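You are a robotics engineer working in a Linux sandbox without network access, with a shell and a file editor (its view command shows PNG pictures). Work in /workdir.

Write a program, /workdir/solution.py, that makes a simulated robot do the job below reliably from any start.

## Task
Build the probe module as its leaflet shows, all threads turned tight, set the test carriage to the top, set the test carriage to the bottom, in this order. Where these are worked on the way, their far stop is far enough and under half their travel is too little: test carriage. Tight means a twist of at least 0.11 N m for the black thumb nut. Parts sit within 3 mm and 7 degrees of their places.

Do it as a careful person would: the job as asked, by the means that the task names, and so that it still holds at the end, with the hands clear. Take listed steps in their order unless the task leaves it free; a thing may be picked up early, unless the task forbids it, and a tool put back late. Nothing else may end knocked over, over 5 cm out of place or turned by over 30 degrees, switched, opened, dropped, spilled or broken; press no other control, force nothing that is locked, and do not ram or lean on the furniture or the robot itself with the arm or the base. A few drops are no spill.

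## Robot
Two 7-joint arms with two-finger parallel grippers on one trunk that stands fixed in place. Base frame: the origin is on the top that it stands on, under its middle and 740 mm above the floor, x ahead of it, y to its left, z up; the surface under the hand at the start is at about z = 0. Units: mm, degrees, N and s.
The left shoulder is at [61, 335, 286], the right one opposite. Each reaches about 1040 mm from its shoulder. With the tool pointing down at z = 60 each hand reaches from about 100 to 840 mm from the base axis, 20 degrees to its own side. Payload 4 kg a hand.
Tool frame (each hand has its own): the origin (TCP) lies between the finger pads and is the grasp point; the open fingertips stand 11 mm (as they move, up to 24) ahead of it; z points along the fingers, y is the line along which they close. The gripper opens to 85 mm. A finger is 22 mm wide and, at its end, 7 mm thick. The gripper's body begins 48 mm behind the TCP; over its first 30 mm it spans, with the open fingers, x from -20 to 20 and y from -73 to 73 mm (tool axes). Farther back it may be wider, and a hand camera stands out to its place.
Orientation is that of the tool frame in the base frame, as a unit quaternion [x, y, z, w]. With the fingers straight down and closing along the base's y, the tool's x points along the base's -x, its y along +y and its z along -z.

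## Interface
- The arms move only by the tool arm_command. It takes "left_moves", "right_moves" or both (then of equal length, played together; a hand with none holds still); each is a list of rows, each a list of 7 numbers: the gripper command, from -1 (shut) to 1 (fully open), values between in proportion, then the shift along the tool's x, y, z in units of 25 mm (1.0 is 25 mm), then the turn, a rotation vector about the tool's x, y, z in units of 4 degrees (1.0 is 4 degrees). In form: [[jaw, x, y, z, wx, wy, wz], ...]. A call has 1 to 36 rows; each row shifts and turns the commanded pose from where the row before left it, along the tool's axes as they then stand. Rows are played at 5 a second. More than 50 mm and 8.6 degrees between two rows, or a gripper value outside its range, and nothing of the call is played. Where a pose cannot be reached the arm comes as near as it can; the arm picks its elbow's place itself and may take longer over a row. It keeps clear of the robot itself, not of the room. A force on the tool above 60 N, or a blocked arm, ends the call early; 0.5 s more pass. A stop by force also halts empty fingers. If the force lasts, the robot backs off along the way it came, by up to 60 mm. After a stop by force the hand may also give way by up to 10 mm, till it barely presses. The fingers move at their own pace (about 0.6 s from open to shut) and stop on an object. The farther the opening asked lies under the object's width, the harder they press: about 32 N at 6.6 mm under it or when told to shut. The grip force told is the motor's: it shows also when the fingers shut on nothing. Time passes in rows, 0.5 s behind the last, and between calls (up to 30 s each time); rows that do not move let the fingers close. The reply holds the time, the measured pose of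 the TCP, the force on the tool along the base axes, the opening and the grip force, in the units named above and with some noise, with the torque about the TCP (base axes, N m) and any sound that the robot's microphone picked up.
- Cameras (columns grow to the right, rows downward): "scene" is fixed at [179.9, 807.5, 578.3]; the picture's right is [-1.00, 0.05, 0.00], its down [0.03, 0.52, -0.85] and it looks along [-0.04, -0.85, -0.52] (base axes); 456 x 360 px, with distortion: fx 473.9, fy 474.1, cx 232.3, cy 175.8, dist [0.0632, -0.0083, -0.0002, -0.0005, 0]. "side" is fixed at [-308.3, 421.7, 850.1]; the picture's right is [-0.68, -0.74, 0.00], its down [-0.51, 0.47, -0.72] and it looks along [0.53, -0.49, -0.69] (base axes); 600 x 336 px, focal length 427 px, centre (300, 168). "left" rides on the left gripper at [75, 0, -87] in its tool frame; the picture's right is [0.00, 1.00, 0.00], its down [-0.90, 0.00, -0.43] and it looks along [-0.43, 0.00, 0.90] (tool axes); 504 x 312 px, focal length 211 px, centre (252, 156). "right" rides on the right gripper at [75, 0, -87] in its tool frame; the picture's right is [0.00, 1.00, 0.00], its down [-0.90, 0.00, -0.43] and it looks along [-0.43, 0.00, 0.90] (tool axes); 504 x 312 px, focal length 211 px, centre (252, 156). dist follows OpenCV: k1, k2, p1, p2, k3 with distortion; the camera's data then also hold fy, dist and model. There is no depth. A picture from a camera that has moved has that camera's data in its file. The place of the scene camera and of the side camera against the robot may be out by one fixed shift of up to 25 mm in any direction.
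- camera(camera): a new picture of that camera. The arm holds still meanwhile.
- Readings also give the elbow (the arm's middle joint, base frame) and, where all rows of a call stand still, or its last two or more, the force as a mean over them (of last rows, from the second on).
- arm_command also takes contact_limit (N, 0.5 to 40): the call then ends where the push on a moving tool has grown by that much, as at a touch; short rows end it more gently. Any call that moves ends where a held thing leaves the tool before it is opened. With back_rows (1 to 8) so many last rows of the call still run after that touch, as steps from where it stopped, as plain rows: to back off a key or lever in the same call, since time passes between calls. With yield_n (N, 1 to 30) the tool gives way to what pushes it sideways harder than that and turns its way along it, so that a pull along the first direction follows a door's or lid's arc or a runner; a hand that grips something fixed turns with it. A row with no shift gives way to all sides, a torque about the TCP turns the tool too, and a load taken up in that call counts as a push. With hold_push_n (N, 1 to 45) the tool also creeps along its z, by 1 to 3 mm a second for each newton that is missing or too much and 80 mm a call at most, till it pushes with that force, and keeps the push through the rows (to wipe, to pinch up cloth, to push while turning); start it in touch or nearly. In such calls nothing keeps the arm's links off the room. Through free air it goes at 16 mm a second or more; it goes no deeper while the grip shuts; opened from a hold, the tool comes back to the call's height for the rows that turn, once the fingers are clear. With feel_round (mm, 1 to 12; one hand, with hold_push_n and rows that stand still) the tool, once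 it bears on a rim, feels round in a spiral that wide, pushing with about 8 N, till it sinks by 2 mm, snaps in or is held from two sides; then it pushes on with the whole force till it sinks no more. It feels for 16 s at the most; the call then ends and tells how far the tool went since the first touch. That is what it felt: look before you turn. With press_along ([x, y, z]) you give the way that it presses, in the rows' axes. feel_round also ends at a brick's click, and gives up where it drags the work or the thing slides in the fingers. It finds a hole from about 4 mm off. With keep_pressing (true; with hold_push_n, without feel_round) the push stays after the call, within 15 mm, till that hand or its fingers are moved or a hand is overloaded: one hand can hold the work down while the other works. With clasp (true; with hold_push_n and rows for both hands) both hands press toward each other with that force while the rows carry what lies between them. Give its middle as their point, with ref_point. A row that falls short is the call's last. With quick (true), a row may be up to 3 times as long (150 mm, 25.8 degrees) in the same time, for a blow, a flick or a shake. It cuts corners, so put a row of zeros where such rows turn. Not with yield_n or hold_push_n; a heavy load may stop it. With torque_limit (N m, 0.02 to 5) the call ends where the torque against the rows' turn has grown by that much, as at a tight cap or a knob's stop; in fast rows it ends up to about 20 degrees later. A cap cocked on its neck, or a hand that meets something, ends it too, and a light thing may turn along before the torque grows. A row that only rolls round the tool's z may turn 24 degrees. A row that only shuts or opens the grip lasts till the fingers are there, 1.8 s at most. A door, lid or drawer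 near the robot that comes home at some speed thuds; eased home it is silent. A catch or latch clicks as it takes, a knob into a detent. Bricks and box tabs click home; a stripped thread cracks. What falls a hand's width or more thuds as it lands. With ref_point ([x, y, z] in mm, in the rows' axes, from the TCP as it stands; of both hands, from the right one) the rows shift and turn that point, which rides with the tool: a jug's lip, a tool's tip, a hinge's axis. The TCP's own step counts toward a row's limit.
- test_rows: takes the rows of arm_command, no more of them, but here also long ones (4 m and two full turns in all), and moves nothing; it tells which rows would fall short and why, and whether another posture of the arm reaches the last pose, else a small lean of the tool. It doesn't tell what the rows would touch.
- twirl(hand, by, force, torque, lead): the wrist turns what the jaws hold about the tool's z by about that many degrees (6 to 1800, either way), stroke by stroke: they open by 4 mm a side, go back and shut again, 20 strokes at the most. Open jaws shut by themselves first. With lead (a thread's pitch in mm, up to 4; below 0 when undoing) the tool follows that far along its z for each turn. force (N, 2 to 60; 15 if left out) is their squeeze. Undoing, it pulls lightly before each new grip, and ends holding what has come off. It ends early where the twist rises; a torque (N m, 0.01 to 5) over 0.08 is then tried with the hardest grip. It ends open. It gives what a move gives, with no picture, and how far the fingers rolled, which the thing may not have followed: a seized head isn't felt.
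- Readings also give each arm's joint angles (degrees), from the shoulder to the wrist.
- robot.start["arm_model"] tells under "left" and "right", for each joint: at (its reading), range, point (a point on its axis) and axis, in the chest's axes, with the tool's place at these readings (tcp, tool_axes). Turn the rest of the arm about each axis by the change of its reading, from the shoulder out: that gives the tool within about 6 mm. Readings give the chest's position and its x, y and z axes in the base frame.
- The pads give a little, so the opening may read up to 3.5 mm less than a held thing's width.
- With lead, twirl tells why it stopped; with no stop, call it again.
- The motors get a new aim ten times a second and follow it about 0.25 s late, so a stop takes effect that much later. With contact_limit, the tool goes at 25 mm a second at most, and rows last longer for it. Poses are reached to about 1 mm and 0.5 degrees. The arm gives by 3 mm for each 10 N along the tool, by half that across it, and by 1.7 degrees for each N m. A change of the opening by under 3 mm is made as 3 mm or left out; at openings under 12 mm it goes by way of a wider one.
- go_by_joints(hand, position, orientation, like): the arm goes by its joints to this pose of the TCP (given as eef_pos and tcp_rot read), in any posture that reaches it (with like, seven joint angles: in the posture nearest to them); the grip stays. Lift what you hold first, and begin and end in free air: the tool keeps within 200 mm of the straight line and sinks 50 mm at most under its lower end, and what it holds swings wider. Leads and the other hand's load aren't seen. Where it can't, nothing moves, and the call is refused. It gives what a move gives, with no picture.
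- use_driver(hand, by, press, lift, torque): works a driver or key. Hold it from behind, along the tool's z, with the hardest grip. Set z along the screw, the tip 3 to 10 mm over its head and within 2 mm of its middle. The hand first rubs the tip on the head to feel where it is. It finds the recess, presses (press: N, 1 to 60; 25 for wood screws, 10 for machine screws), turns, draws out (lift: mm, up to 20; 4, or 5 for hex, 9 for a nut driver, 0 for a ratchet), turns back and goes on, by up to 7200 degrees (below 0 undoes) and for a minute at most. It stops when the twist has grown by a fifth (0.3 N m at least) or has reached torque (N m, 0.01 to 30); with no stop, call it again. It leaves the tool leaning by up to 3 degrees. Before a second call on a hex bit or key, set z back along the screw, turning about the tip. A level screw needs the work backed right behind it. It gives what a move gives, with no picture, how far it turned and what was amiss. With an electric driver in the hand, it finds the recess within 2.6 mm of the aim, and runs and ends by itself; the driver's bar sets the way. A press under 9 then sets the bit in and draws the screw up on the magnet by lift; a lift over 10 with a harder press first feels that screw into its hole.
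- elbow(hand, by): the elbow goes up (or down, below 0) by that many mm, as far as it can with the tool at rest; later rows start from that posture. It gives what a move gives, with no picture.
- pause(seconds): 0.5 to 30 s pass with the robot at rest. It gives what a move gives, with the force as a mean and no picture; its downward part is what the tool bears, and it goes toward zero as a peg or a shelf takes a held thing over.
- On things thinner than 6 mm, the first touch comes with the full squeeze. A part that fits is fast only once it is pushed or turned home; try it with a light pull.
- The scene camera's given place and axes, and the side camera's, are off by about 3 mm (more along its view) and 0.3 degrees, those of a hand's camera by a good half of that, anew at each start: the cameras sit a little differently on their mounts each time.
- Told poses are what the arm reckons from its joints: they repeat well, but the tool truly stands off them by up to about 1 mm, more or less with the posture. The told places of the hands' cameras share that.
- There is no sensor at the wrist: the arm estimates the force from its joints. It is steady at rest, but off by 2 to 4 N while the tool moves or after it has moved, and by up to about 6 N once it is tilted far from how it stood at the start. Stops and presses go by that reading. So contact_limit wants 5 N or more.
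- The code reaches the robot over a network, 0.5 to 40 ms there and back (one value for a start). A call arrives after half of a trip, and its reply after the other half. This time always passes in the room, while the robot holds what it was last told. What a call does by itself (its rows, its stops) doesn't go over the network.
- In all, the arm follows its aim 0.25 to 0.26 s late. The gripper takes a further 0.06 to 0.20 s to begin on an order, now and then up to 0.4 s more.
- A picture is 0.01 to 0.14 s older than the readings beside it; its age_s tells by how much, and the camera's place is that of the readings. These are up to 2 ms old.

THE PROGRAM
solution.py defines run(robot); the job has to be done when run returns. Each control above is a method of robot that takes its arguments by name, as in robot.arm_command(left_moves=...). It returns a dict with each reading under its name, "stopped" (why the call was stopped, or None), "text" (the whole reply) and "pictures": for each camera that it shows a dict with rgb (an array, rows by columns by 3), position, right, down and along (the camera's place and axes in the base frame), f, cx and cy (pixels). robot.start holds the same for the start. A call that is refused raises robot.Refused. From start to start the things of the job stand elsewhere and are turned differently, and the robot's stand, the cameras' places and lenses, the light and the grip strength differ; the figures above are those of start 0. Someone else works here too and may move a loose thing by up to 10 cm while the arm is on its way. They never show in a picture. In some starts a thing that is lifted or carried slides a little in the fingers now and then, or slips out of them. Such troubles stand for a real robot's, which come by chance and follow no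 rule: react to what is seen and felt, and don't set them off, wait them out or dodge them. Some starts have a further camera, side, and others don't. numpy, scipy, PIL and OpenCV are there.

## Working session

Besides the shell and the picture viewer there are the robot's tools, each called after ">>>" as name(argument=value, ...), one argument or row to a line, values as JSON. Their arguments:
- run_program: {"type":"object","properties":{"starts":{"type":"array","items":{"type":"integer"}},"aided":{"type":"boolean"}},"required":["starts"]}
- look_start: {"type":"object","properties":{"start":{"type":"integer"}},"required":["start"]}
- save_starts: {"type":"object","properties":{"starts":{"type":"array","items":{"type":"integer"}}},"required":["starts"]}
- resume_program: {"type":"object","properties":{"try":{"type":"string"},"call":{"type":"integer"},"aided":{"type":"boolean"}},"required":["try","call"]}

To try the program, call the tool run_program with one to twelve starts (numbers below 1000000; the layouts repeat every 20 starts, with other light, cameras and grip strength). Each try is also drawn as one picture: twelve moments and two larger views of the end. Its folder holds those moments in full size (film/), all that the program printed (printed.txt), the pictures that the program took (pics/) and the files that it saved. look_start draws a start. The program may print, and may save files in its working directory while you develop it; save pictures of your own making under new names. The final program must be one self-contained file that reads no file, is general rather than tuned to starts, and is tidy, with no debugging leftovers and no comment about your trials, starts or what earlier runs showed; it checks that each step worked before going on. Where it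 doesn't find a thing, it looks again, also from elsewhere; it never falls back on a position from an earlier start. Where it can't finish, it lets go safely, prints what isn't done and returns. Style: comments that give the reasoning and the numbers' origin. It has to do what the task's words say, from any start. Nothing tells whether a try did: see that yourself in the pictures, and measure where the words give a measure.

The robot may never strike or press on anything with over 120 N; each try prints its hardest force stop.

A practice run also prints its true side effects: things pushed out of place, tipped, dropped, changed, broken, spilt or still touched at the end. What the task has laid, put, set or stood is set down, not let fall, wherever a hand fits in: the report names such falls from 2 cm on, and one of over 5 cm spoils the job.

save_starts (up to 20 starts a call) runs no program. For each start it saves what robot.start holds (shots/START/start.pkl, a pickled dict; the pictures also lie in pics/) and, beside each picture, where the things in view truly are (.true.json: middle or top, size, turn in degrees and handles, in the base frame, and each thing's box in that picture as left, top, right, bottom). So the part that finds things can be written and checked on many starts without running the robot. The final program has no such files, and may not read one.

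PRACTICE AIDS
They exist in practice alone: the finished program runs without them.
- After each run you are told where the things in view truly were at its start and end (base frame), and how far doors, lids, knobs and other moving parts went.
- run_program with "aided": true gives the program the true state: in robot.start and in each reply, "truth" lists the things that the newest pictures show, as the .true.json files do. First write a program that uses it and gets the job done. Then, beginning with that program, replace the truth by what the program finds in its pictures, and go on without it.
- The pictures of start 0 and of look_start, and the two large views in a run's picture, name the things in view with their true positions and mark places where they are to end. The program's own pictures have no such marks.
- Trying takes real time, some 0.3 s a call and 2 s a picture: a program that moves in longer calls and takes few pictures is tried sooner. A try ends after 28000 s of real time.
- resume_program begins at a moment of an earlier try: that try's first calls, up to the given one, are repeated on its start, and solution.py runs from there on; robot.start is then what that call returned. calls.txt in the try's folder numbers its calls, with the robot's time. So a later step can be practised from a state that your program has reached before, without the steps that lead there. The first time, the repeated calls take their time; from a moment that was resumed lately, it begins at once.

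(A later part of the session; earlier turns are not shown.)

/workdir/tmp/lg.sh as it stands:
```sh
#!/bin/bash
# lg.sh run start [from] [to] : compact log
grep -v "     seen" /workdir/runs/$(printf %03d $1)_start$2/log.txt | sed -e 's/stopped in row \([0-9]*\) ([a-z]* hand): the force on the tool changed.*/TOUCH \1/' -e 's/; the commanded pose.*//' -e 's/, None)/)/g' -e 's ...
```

>>> run_program(
  starts=[0,12],
  aided=true,
)

```text
start 0: the program ran to its end; ended at 858 s after 475 calls; force stops 0; side effects: none; picture: runs/025_start0/film.png
truly, at the start (base frame, mm): brass guide bush middle [92.0, 116.0, 10.0], turned -79.0 degrees; red probe plunger middle [244.0, 233.0, 28.0], turned -174.0 degrees; blue coil spring middle [250.0, 306.0, 17.0], turned 58.0 degrees; green sensor board middle [382.0, 229.0, 20.0], turned -67.0 degrees; small square motor middle [163.0, -124.0, 21.0], turned 91.0 degrees; spacer tube middle [135.0, -43.0, 29.0], turned -44.0 degrees; spacer tube middle [163.0, -208.0, 29.0], turned 21.0 degrees; white module cover middle [230.0, -303.0, 30.0], turned 149.0 degrees; yellow encoder wheel middle [302.0, -105.0, 6.0], turned 110.0 degrees; black thumb nut middle [355.0, 86.0, 7.0], turned 80.0 degrees; black thumb nut middle [300.0, -56.0, 7.0], turned -7.0 degrees; test carriage middle [365.0, 53.0, 63.0], slid to 0.0 (shut 0.0, open 150.0); probe module leaflet middle [584.0, -199.0, 133.0], turned -89.0 degrees; wooden parts holder middle [341.0, 212.0, 12.0], turned -67.0 degrees; purple motor driver middle [355.0, 355.0, 13.0], turned -90.0 degrees; yellow fuse module middle [285.0, 355.0, 14.0], turned -90.0 degrees
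truly, at the end (base frame, mm): brass guide bush middle [271.0, 55.0, 56.0], turned -155.0 degrees; green sensor board middle [292.0, 55.0, 76.0], turned -90.0 degrees; small square motor middle [316.0, 55.0, 77.0], turned -180.0 degrees; spacer tube middle [246.0, 55.0, 85.0], turned -14.0 degrees; spacer tube middle [344.0, 55.0, 85.0], turned 66.0 degrees; white module cover middle [296.0, 54.0, 87.0], turned 90.0 degrees; yellow encoder wheel middle [316.0, 55.0, 95.0], turned 139.0 degrees; black thumb nut middle [246.0, 55.0, 124.0], turned 140.0 degrees; black thumb nut middle [344.0, 55.0, 124.0], turned -83.0 degrees; test carriage middle [365.0, 53.0, 64.0], slid to 1.3 (shut 0.0, open 150.0)
truly, parts that move: test carriage slides from 0 (shut) to 150 (open) mm: 0 at the start, 0 to 150 on the way, 1.3 at the end

start 12: the program ran to its end; ended at 1037 s after 553 calls; force stops 0; side effects: none; picture: runs/025_start12/film.png
truly, at the start (base frame, mm): brass guide bush middle [259.0, -47.0, 10.0], turned -135.0 degrees; red probe plunger middle [202.0, 37.0, 28.0], turned 136.0 degrees; blue coil spring middle [460.0, -106.0, 17.0], turned 50.0 degrees; green sensor board middle [332.0, 229.0, 20.0], turned -114.0 degrees; small square motor middle [276.0, -265.0, 21.0], turned -118.0 degrees; spacer tube middle [224.0, -365.0, 29.0], turned -152.0 degrees; spacer tube middle [382.0, -240.0, 29.0], turned 126.0 degrees; white module cover middle [172.0, 163.0, 30.0], turned -166.0 degrees; yellow encoder wheel middle [286.0, -93.0, 6.0], turned 10.0 degrees; black thumb nut middle [335.0, 39.0, 7.0], turned -60.0 degrees; black thumb nut middle [290.0, -187.0, 7.0], turned 98.0 degrees; test carriage middle [415.0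, 53.0, 63.0], slid to 0.0 (shut 0.0, open 150.0); probe module leaflet middle [621.0, -162.0, 133.0], turned -95.0 degrees; wooden parts holder middle [292.0, 247.0, 12.0], turned -114.0 degrees
truly, at the end (base frame, mm): brass guide bush middle [321.0, 55.0, 56.0], turned -166.0 degrees; red probe plunger middle [322.0, 55.0, 60.0], turned 122.0 degrees; blue coil spring middle [321.0, 55.0, 93.0], turned 79.0 degrees; green sensor board middle [342.0, 55.0, 76.0], turned -91.0 degrees; small square motor middle [366.0, 55.0, 77.0], turned -89.0 degrees; spacer tube middle [394.0, 55.0, 85.0], turned -93.0 degrees; spacer tube middle [296.0, 55.0, 85.0], turned 80.0 degrees; white module cover middle [346.0, 55.0, 86.0], turned -90.0 degrees; yellow encoder wheel middle [366.0, 55.0, 95.0], turned -20.0 degrees; black thumb nut middle [296.0, 55.0, 124.0], turned -14.0 degrees; black thumb nut middle [394.0, 55.0, 124.0], turned 69.0 degrees; test carriage middle [415.0, 53.0, 64.0], slid to 0.7 (shut 0.0, open 150.0)
truly, parts that move: test carriage slides from 0 (shut) to 150 (open) mm: 0 at the start, 0 to 150 on the way, 0.7 at the end
```

```bash
cd /workdir; W=200 tmp/lg.sh 25 0 | grep -v "in hand" | awk '/STEP 3/,0' | head -150
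```

```text
495#306] STEP 3
495#306] PLAN thumb nut [299.7 -55.8 7. ] 0 0 0.86 left yaw 30 lean 0 open 33 cost 0.6 tipped None [58. 30. 0. 99. -0. 52. 92.] [([300, -56, 7], 0, -7.0)]
498#309] PLAN thumb nut [298.9 -56.9 7. ] 0 0 0.87 left yaw 30 lean 0 open 33 cost 0.5 tipped None [58. 30. 0. 99. -0. 52. 92.] [([300, -56, 7], 0, -7.0)]
500#311] near 0.83 [] [0.79] [298.9 -56.8 7. ] 0.0 -0.0 [([300, -56, 7], 0, -7.0)]
505#314] shut 19.5 32.0 [0. 0.2 -0.3] [0.5 -2.1 -0.2]
505#315] grip [-0.5 0. -0. ]
508#318] PLACE thumb nut yaw 0 cost 0.9 [53. 15. 0. 117. -0. 48. 127.]
513#323] stand [-0.2 -0.1 0.6] [294.5 54.6 -0.2] 0.0 0.58
518#325] insert [-0.1 0.4 0. ] [-2.6 0.7 4.1]
519#326] press [-0.1 0.4 0. ] [-2.8 0.8 4.8]
521#328] ease [0. 0. 0.1] [-2.8 0.8 4.8] [-1.9 -0.3 0. ]
523#330] TIGHTEN left 105 180 17.3 [1. 51. -91. 116. 54. 74. -37.]
537#337] stand [1.6 0.1 0.1] [296.1 54.6 -0.2] -0.07 0.59
543#339] stroke 180 [-0.9 0.2 -0.3] -75 19.5 [-4.1 -0.2 -0.8] [0.18 -0.01 -0.08] [0.18 -0.01 -0.08]
550#341] stroke 360 [-1. 1.3 -0. ] -75 19.5 [-4.4 1.2 1.4] [0.38 0.24 -0.16] [0.38 0.24 -0.16]
559#343] stroke 540 [-0.9 1. 0.8] -75 19.2 [-5.1 1.3 -0.8] [0.3 0.12 -0.07] [0.3 0.12 -0.07]
567#345] stroke 720 [-1.1 0.9 -0.3] -75 19.2 [-4.6 2.2 -1.4] [0.1 -0.08 -0.15] [0.1 -0.08 -0.15]
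574#347] stroke 900 [-1.2 1. -1.2] -75 19.2 [-2.5 0.6 -1.1] [0.39 0.05 -0.05] [0.39 0.05 -0.05]
581#349] stroke 1080 [-1.2 1.1 -1.9] -75 19.2 [-4.6 2.6 -2.1] [0.09 -0.18 -0.13] [0.09 -0.18 -0.13]
588#351] stroke 1260 [-1.3 1.4 -2.4] -75 19.2 [-1.5 0.4 -1.1] [0.31 0.24 -0.1 ] [0.31 0.24 -0.1 ]
596#353] stroke 1440 [-1.2 1.4 -2.7] -75 19.2 [-1.9 1.6 0.1] [0.05 0.34 -0.13] [0.05 0.34 -0.13]
603#355] stroke 1620 [-1.2 1.1 -2.8] -75 19.2 [-4.3 0.8 -0.2] [0.41 0.05 -0.2 ] [0.41 0.05 -0.2 ]
610#357] stroke 1800 [-1.1 1. -3.5] -75 19.2 [-5.7 1. -0.6] [0.3 -0.18 -0.11] [0.3 -0.18 -0.11]
619#359] stroke 1980 [-1. 1.1 -4.1] -75 19.2 [-3.8 3.9 0.6] [0.02 -0.22 -0.19] [0.02 -0.22 -0.19]
628#362] stroke 2160 [-1.1 0.8 -3.9] -75 19.2 [-7.5 3.3 -0.3] [0.07 -0.1 -0.28] [-0.01 -0.05 -0.18]
631#364] > arm_command stopped in row 5 (left hand): the torque grew by the amount asked
634#365] stroke 2340 [-1.7 0.3 -6.2] 54 19.2 [-0.1 -0.4 0.8] [0.25 -0.05 -0.19] [0.14 -0.12 -0.07]
636#367] > arm_command stopped in row 3 (left hand): the torque grew by the amount asked
638#368] stroke 2520 [-1.5 -0.3 -5.8] 80 19.2 [-2.4 -0.4 -0.8] [0.01 -0.18 -0.3 ] [0.23 -0.12 -0.11]
640#370] > arm_command stopped in row 3 (left hand): the torque grew by the amount asked
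643#371] stroke 2700 [-1.4 0. -8.1] 78 19.5 [-2.1 -0.2 0.1] [0.2 -0.17 -0.23] [0.07 -0.21 -0.11]
645#373] back off [[343., 54., 168.], [318., 54., 168.], [318., 54., 193.]]
652#378] CHECK thumb nut [0. 0. 0.] 0.85 0.85 else [-0.7 0. 3. ] 0.36 [-1.3 0.1 0.3] left 60 [345.1 54.6 122.5] [([344, 55, 123], 0, -83.0)]
652#378] STEP 2
652#378] PLAN thumb nut [354.5 86.5 7. ] 0 0 0.7 left yaw -90 lean 30 open 33 cost 22.5 tipped None [4. 21. 0. 132. -53. 39. -48.] [([355, 86, 7], 0, 80.0)]
663#383] PLAN thumb nut [355. 86.9 7. ] 0 0 0.67 left yaw -90 lean 30 open 33 cost 19.5 tipped None [3. 21. 0. 132. -53. 39. -48.] [([355, 86, 7], 0, 80.0)]
667#385] near 0.71 [] [0.74] [355.2 86.4 7. ] 0.0 -0.0 [([355, 86, 7], 0, 80.0)]
672#388] shut 19.5 31.9 [-0.3 -0.1 -0.3] [-2.6 -1.1 -1.6]
672#389] grip [-0.7 -0. 0. ]
676#392] PLACE thumb nut yaw 15 cost 3.4 [71. 19. 0. 121. 43. 46. 62.]
686#398] stand [-1. -0. 0.6] [295.1 54.6 0.5] -0.15 0.71
691#400] insert [-0.5 0.1 -0.2] [-4.9 0.1 5.3]
693#401] press [-0.4 0.1 -0.2] [-4.5 0.8 4.8]
694#403] ease [0. 0.1 0. ] [-4.5 0.8 4.8] [-2.1 -0.4 -0.6]
697#405] TIGHTEN left 135 180 13.2 [19. 24. -35. 109. 17. 52. -18.]
704#411] stand [0.6 0.3 -0.4] [295.7 54.9 0.1] -0.06 0.63
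709#413] stroke 180 [-1. 0.4 0.5] -45 19.5 [-4.3 -0.1 0.4] [0.72 0.06 -0.15] [0.72 0.06 -0.15]
717#415] stroke 360 [-1.5 1. 0.6] -45 19.2 [-5.6 1.2 1.3] [0.2 -0.3 -0.15] [0.2 -0.3 -0.15]
724#417] stroke 540 [-1.2 0.5 0.6] -45 19.2 [-6.3 3.3 0.3] [0.45 -0.29 -0.11] [0.45 -0.29 -0.11]
732#419] stroke 720 [-1.1 0.6 0. ] -45 19.2 [-6.2 2.3 1.1] [0.32 -0.1 -0.11] [0.32 -0.1 -0.11]
739#421] stroke 900 [-1.4 0.7 -1.5] -45 19.2 [-3.6 0.2 -0.1] [0.32 -0.02 -0.15] [0.32 -0.02 -0.15]
746#423] stroke 1080 [-1.7 0.9 -1.6] -45 19.2 [-1.2 5.1 2.2] [-0.18 0.51 -0.18] [-0.18 0.51 -0.18]
753#425] stroke 1260 [-1. 0.6 -1.2] -45 19.2 [-4.9 1.2 2.2] [0.6 0.15 -0.14] [0.6 0.15 -0.14]
761#427] stroke 1440 [-1.3 0.9 -2.1] -45 19.2 [-5.4 5.6 -1.8] [-0.25 -0.26 -0.16] [-0.25 -0.26 -0.16]
768#429] stroke 1620 [-1.2 0.6 -2. ] -45 19.2 [-5.6 3.8 1.3] [0.1 -0.11 -0.17] [0.1 -0.11 -0.17]
775#431] stroke 1800 [-1.5 0.9 -3.9] -45 19.2 [-4.3 1. 1.6] [0.27 0.15 -0.19] [0.27 0.15 -0.19]
783#433] stroke 1980 [-1.3 1. -4.2] -45 19.2 [-3.1 2.3 -1. ] [0.18 0.25 -0.1 ] [0.18 0.25 -0.1 ]
791#436] stroke 2160 [-1. 0.9 -4.1] -45 19.2 [-3.7 0.9 0.6] [0.39 -0.12 -0.01] [0.31 -0.1 -0.02]
794#438] > arm_command stopped in row 4 (left hand): the torque grew by the amount asked
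797#439] stroke 2340 [-1.2 -1. -6.6] 102 19.2 [-0.1 1.1 1.1] [0.12 -0.04 -0.27] [-0.03 0.06 0.01]
798#441] > arm_command stopped in row 3 (left hand): the torque grew by the amount asked
801#442] stroke 2520 [-0.4 -1.1 -6.7] 130 19.5 [-1.1 0.5 -2. ] [0.1 -0.05 -0.36] [0.16 -0.31 -0.18]
802#444] > arm_command stopped in row 3 (left hand): the torque grew by the amount asked
805#445] stroke 2700 [-0.1 -1.9 -5.3] 124 19.2 [-2.4 1.4 0.2] [0.02 -0.12 -0.34] [-0.13 -0.13 -0.04]
811#450] CHECK thumb nut [0. 0. 0.] 0.87 0.87 else [0.7 0. 3. ] 0.27 [0.1 0.5 -0. ] left 150 [246.6 54.9 122.8] [([246, 55, 123], 0, 140.0)]
811#450] STEP 1
811#450] CARRIAGE (150, 0) left 90 10 [84. -67.7 66.2] 32 4.2 [52. 36. 0. 82. 6. 70. 35.]
818#455] stand [-0.2 -0.3 0.2] [295.5 54.6 0.3] 0.2 0.71
822#458] shut 15.9 [-1.1 0.2 0.2] [-1.9 -1.1 3.3]
829#460] > arm_command TOUCH 5
833#461] moved 150.4 True [-3. 1.8 -8.9] 15.9
833#462] truth [([365, 53, 213], None, None, 150.0)]
840#464] > arm_command TOUCH 5
843#465] moved 1.6 True [-2.7 2.2 -2. ] 15.9
843#466] truth [([365, 53, 64], None, None, 1.1)]
849#472] stand [0.1 0.2 -0.6] [295.5 54.8 1. ] 0.33 0.68
849#472] truth [([365, 53, 64], None, None, 1.3)]
849#472] back off [[379., -31., 175.], [364., -46., 190.]]
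858#475] END 0
```

```bash
cd /workdir; W=200 tmp/lg.sh 25 12 | grep -v "in hand" | awk '/STEP 3/,0' | grep -v -E "stroke (180|360|540|720|900|1080|1260|1440|1620) " | head -150; for s in 0 12; do grep -E "STEP|END|TROUBLE" runs/025_start$s/log.txt | tr '\n' ' '; echo; done; ls -l --time-style=full-iso runs/025_start*/state_* runs/025_start*/log.txt | awk '{print substr($7,1,8),$9}' | sort | tail -12
```

```text
565#338] STEP 3
565#338] PLAN thumb nut [289.4 -186.9 7. ] 0 0 0.56 right yaw -15 lean 0 open 33 cost 6.0 tipped None [32. 10. 0. 131. -0. 39. 133.] [([290, -187, 7], 0, 98.0)]
571#342] PLAN thumb nut [288.8 -187.8 7. ] 0 0 0.87 right yaw -15 lean 0 open 33 cost 4.2 tipped None [32. 10. 0. 131. -0. 39. 134.] [([290, -187, 7], 0, 98.0)]
573#344] near 0.78 [] [0.7] [288.6 -187.5 7. ] 0.0 0.0 [([290, -187, 7], 0, 98.0)]
578#347] shut 19.6 33.7 [-0.1 0.2 -0.2] [0.3 -0.5 -0.1]
578#348] grip [1.5 -0. -0. ]
582#351] PLACE thumb nut yaw 0 cost 0.9 [56. 28. 0. 95. -0. 56. 124.]
587#356] stand [-0.1 0.9 0.6] [344.8 54.9 -0.5] 0.02 0.51
588#358] > arm_command TOUCH 10
590#358] insert [-0.2 0.3 9.6] [1. -0.2 1. ]
593#359] nudge [-0.7 -0.1 0.3] [-2.1 -3.5 6.8]
594#360] press [-0.7 -0.1 0.3] [-1.8 -3.1 5.1]
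596#362] ease [0. 0. 0.] [-1.8 -3.1 5.1] [0.1 -0.4 0.5]
598#364] TIGHTEN right 15 120 15.5 [56. 29. 0. 96. -0. 56. 139.]
598#364] back off [[394., 55., 173.], [369., 55., 173.]]
603#370] stand [-0.1 0.1 0.2] [344.7 55. -0.3] -0.0 0.56
608#372] stroke 120 [-0.4 -0.8 0.8] -106 19.6 [-2. -4. -1.1] [-0.35 0.02 0.12] [-0.35 0.02 0.12]
611#374] > arm_command stopped in row 3 (right hand): the torque grew by the amount asked
613#374] stroke 240 [0.2 -0.4 -0.4] -6 19.6 [1.3 0.5 0.4] [-0.35 -0.04 0.15] [-0.35 -0.04 0.15]
623#378] stroke 480 [-0.6 -1.1 0.5] -106 19.2 [0.7 -6.2 -0.4] [-0.14 0.15 0.1 ] [-0.14 0.15 0.1 ]
631#380] stroke 600 [-0.6 -1.2 0.3] -105 19.2 [-0.7 -5.9 -0.6] [-0.1 0.07 -0.05] [-0.1 0.07 -0.05]
646#384] stroke 840 [-0.6 -0.8 -0.8] -105 19.2 [-0.6 -4.5 0.8] [-0.11 0.19 -0.04] [-0.11 0.19 -0.04]
654#386] stroke 960 [-0.8 -1.3 -1.6] -106 19.2 [-0.4 -5.9 -1. ] [-0.28 0.02 0.06] [-0.28 0.02 0.06]
666#390] stroke 1200 [-0.7 -1.6 -1.3] -105 19.2 [-0.7 -7.2 0.3] [-0.28 0.11 0.03] [-0.28 0.11 0.03]
672#392] stroke 1320 [-0.6 -1. -2. ] -106 19.2 [0.2 -6.3 -0.4] [-0.37 0.25 0.01] [-0.37 0.25 0.01]
686#396] stroke 1560 [-0.4 -0.6 -2.3] -105 19.2 [-0.2 -3.8 -0.8] [-0.39 0.09 -0.04] [-0.39 0.09 -0.04]
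692#398] stroke 1680 [-0.5 -0.6 -2.3] -105 19.2 [-1.9 -4.7 0.8] [-0.08 -0.18 -0.06] [-0.08 -0.18 -0.06]
698#400] stroke 1800 [-0.7 -1. -2.6] -106 19.2 [0. -6. 0.7] [-0.15 0.21 0.03] [-0.15 0.21 0.03]
704#402] stroke 1920 [-0.4 -1.1 -2.6] -106 19.2 [-2.1 -5. -0.1] [-0.32 -0.25 0.02] [-0.32 -0.25 0.02]
713#405] stroke 2040 [-0.7 -1.2 -3.4] -106 19.2 [-1.6 -5.9 0.2] [-0.23 0.06 0.02] [-0.21 -0.09 0.12]
720#408] stroke 2160 [-0.8 -1.4 -3.3] -106 19.2 [-1.6 -5.9 0.4] [-0.21 -0.1 -0.11] [-0.08 -0.21 0.1 ]
727#411] stroke 2280 [-0.5 -0.8 -3.9] -106 19.2 [-0.3 -5.5 0.2] [-0.3 0.08 0.28] [-0.31 -0.02 0.07]
734#414] stroke 2400 [0. 0.2 -5.7] -105 19.6 [-1.5 -1.4 2.9] [0.02 -0.06 0.08] [-0.03 -0.03 -0.11]
736#416] > arm_command stopped in row 3 (right hand): the torque grew by the amount asked
739#417] stroke 2520 [-0.3 -0.5 -7.1] -11 19.6 [0.7 -0.4 -0.2] [-0.11 0.04 -0.04] [0. 0.14 0.05]
741#419] > arm_command stopped in row 3 (right hand): the torque grew by the amount asked
744#420] stroke 2640 [-0.3 -0.5 -7.1] -12 19.6 [0.4 1.3 -0.5] [-0.35 0.16 0.08] [-0.25 0.07 0.11]
746#422] back off [[394., 55., 168.], [369., 55., 168.]]
753#427] CHECK thumb nut [-0.7 0. -0.5] 0.72 0.72 else [-0.7 0. 3. ] 0.32 [1. -1.8 0.2] right -30 [393.7 55. 122.4] [([394, 55, 125], 0, 68.0)]
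753#427] STEP 2
753#427] PLAN thumb nut [333.2 37.5 7. ] 0 0 0.55 right yaw -90 lean 60 open 33 cost 30.4 tipped 0 [-5. 51. 0. 139. -91. 60. -168.] [([335, 39, 7], 0, -60.0)]
753#427] INSPECT [333. 38. 7.] right 120 40 6.1
771#432] PLAN thumb nut [334.4 33.9 7. ] 0 0 0.57 right yaw -90 lean 65 open 33 cost 24.0 tipped 0 [5. 59. 17. 137. -89. 79. -164.] [([335, 39, 7], 0, -60.0)]
787#436] PLAN thumb nut [332.9 37.9 7. ] 0 0 0.65 right yaw -90 lean 65 open 33 cost 22.3 tipped 0 [6. 59. 17. 138. -90. 79. -163.] [([335, 39, 7], 0, -60.0)]
795#438] near 0.65 [] [0.64] [333.2 38.1 7. ] 0.0 0.0 [([335, 39, 7], 0, -60.0)]
800#441] shut 20.0 33.5 [-0.1 -0.1 0.3] [0.2 1.7 1.2]
800#442] grip [3.2 -0. 0. ]
803#445] ASIDE [272. -77. 21.] -60 65 [37. 63. 52. 126. -70. 108. -167.]
803#445] back off [[333., -84., 76.], [333., -84., 101.]]
808#449] ASIDE [272. -77. 21.] -60 65 [37. 63. 52. 126. -70. 108. -167.]
810#451] > arm_command TOUCH 7
812#451] down [-0.2 0.1 2.8] [1. 0.6 2.1]
814#453] ease [-0.1 0.1 0. ] [1. 0.6 2.1] [0.3 1.2 2.1]
817#455] PLAN thumb nut [264.5 -64.4 7. ] 0 30 0.52 right yaw 75 lean 0 open 33 cost 3.4 tipped None [52. 17. 0. 121. -0. 43. -157.] [([267, -65, 94], 0, -30.0)]
823#458] PLAN thumb nut [266.1 -65.6 7. ] 0 0 0.78 right yaw 75 lean 0 open 33 cost 1.6 tipped None [52. 17. 0. 120. -0. 43. -157.] [([267, -64, 7], 0, -30.0)]
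825#460] near 0.78 [] [0.78] [265.7 -66. 7. ] 0.0 -0.0 [([267, -64, 7], 0, -30.0)]
831#463] shut 19.2 34.4 [0. -0.1 -0.5] [2.5 0.1 -0.3]
831#464] grip [-0.3 0. 0. ]
834#467] PLACE thumb nut yaw 135 cost 3.0 [50. 33. 0. 87. -0. 60. -95.]
840#472] stand [-0.5 0.6 -0.2] [344.2 55.7 -0.5] -0.24 0.55
841#474] > arm_command TOUCH 9
844#474] insert [-0.1 0.3 11.2] [-0.8 0.3 0.4]
846#475] nudge [0.1 0.7 11.1] [-1.8 -1.3 7.6]
846#476] > arm_command the right tool went since the first touch: [0.6, -2.8, -11] | stopped in row 3 (right hand): it sank and bears again, or is held from two sides
850#476] feel [0.9 -2. 0. ] [1.5 0.5 1. ]
851#478] ease [0. 0. 0.] [1.5 0.5 1. ] [1.1 0.4 0.5]
853#479] press [0.9 -2. 0. ] [0.2 -0.6 4.5]
854#481] ease [0. 0. 0.] [0.2 -0.6 4.5] [0.6 0.4 0.5]
857#483] TIGHTEN right -90 180 14.6 [50. 33. 0. 88. -0. 59. 40.]
868#489] stand [1.2 -1.6 0.4] [345.3 54. -0.1] 0.14 0.5
938#509] stroke 1800 [-1.1 1. -2.2] 90 19.6 [-2.2 2. 1.6] [-0.41 0.02 -0.13] [-0.41 0.02 -0.13]
948#511] stroke 1980 [-0.9 1.1 -3.8] 90 19.2 [-1.2 2.9 0.1] [-0.15 0.24 0.05] [-0.15 0.24 0.05]
956#514] stroke 2160 [0.3 0.4 -4.2] 90 19.2 [-2.5 -2. -0.9] [0.16 0.11 0.06] [-0.22 -0.04 -0.06]
964#517] stroke 2340 [0.3 0.2 -5.5] 90 19.2 [-1.7 -0.9 2.2] [-0.22 -0.04 0.21] [-0.04 -0.04 0.07]
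973#520] stroke 2520 [0.4 -0.4 -6. ] 90 19.2 [-1.7 -1. 1.2] [-0.26 -0.3 0.3 ] [-0.14 0.15 0. ]
976#522] > arm_command stopped in row 3 (right hand): the torque grew by the amount asked
979#523] stroke 2700 [-0.4 -0.3 -7.1] -94 19.6 [-0.3 -0.5 0.5] [-0.18 -0.19 0.1 ] [-0.17 -0.05 0.12]
986#529] CHECK thumb nut [-0.7 0. -1.5] 0.72 0.72 else [-0.7 0. 3. ] 0.31 [0.9 -0.6 -0.1] right -120 [296.3 53.9 122.6] [([296, 55, 123], 0, -14.0)]
986#529] STEP 1
986#529] CARRIAGE (150, 0) right 90 30 [84. -65.7 64.4] 24 4.6 [16. 25. 0. 114. -47. 41. -70.]
995#535] stand [-2.2 -0.5 -0.3] [343.1 53.5 -0.4] 0.44 0.63
999#538] shut 16.0 [-0.1 0.3 -0.1] [0.2 2.6 -1.6]
999#539] > arm_command TOUCH 36
1008#540] moved 149.7 True [0.3 -0.7 -7.1] 16.0
1008#541] truth [([415, 53, 213], None, None, 150.0)]
1016#543] > arm_command TOUCH 5
1019#544] moved 0.2 True [0.6 1.4 0.2] 16.0
1019#545] truth [([415, 53, 64], None, None, 0.7)]
1024#551] stand [-0.8 0.2 -0. ] [342.3 53.7 0.1] 0.56 0.65
1024#551] truth [([415, 53, 64], None, None, 0.7)]
1024#551] back off [[427., -68., 159.]]
1037#553] END 0
[   0.0    0 #0] STEP 13 [  84.3   35 #34] STEP 12 [ 153.3   38 #63] STEP 11 [ 192.1   40 #91] STEP 10 [ 231.3   43 #119] STEP 9 [ 272.9   46 #149] STEP 8 [ 317.6   49 #179] STEP 7 [ 369.3   52 #219] STEP 6 [ 419.2   56 #251] STEP 5 [ 456.0   58 #278] STEP 4 [ 495.8   60 #306] STEP 3 [ 652.7   64 #378] STEP 2 [ 811.3   71 #450] STEP 1 [ 858.4   73 #475] END 0 
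[   0.0    0 #0] STEP 13 [  85.6   52 #34] STEP 12 [ 218.6   70 #97] STEP 11 [ 257.4   73 #125] STEP 10 [ 297.3   77 #154] STEP 9 [ 334.9   79 #181] STEP 8 [ 382.4   82 #212] STEP 7 [ 431.3   84 #250] STEP 6 [ 472.8   88 #278] STEP 5 [ 512.6   90 #306] STEP 4 [ 565.0   92 #338] STEP 3 [ 753.3   97 #427] STEP 2 [ 986.8  122 #529] STEP 1 [1037.1  123 #553] END 0 
09:03:54 runs/025_start12/state_250.pkl
09:04:28 runs/025_start0/state_278.pkl
09:04:51 runs/025_start12/state_278.pkl
09:05:27 runs/025_start0/state_306.pkl
09:05:54 runs/025_start12/state_306.pkl
09:07:04 runs/025_start12/state_338.pkl
09:11:08 runs/025_start0/state_378.pkl
09:14:06 runs/025_start12/state_427.pkl
09:16:14 runs/025_start0/state_450.pkl
09:17:40 runs/025_start0/log.txt
09:20:57 runs/025_start12/state_529.pkl
09:22:22 runs/025_start12/log.txt
```

```bash
cd /workdir && ls dev tmp runs | head -120 && wc -l dev/*.py solution.py
```

```text
dev:
arm.py
base0.py
build.py
chain.py
dbg.py
e1.py
e2.py
e3.py
e4.py
e5.py
e6.py
e7.py
e8.py
e9.py
ed.py
find.py
geom.py
head.py
job.py
kin.py
models.py
see.py
shape.py

runs:
002_start0
003_start0
004_start0
005_start0
006_start0
008_start0
009_start0
010_start0
011_start0
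012_start0
013_start0
014_start0
015_start0
016_start0
017_start0
018_start0
018_start1
018_start10
018_start11
018_start2
018_start3
018_start4
018_start5
018_start6
018_start7
018_start8
018_start9
019_start12
019_start13
019_start14
019_start15
019_start16
019_start17
019_start18
019_start19
020_start0
021_start0
021_start10
022_start0
022_start10
023_start0
023_start10
024_start0
024_start10
025_start0
025_start12

tmp:
a.png
b.png
c.png
cal.py
crop.py
fake.py
geo.py
job_024.py
lg.sh
lib.py
log.txt
o1
o2
plans.py
r1.pkl
r2.pkl
rect.py
sight0.pkl
sight1.pkl
sight10.pkl
sight11.pkl
sight12.pkl
sight13.pkl
sight14.pkl
sight15.pkl
sight16.pkl
sight17.pkl
sight18.pkl
sight19.pkl
sight2.pkl
sight3.pkl
sight4.pkl
sight5.pkl
sight6.pkl
sight7.pkl
sight8.pkl
sight9.pkl
stand.pkl
stand2.pkl
state_0.pkl
t1.py
t10.py
t11.py
t12.py
t13.py
t14.py
   321 dev/arm.py
    45 dev/base0.py
     6 dev/build.py
    65 dev/chain.py
    46 dev/dbg.py
    13 dev/e1.py
    43 dev/e2.py
    29 dev/e3.py
    34 dev/e4.py
    10 dev/e5.py
   101 dev/e6.py
    13 dev/e7.py
    11 dev/e8.py
    15 dev/e9.py
     2 dev/ed.py
   289 dev/find.py
   229 dev/geom.py
    13 dev/head.py
   722 dev/job.py
    91 dev/kin.py
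   136 dev/models.py
   192 dev/see.py
   136 dev/shape.py
  2013 solution.py
  4575 total
```

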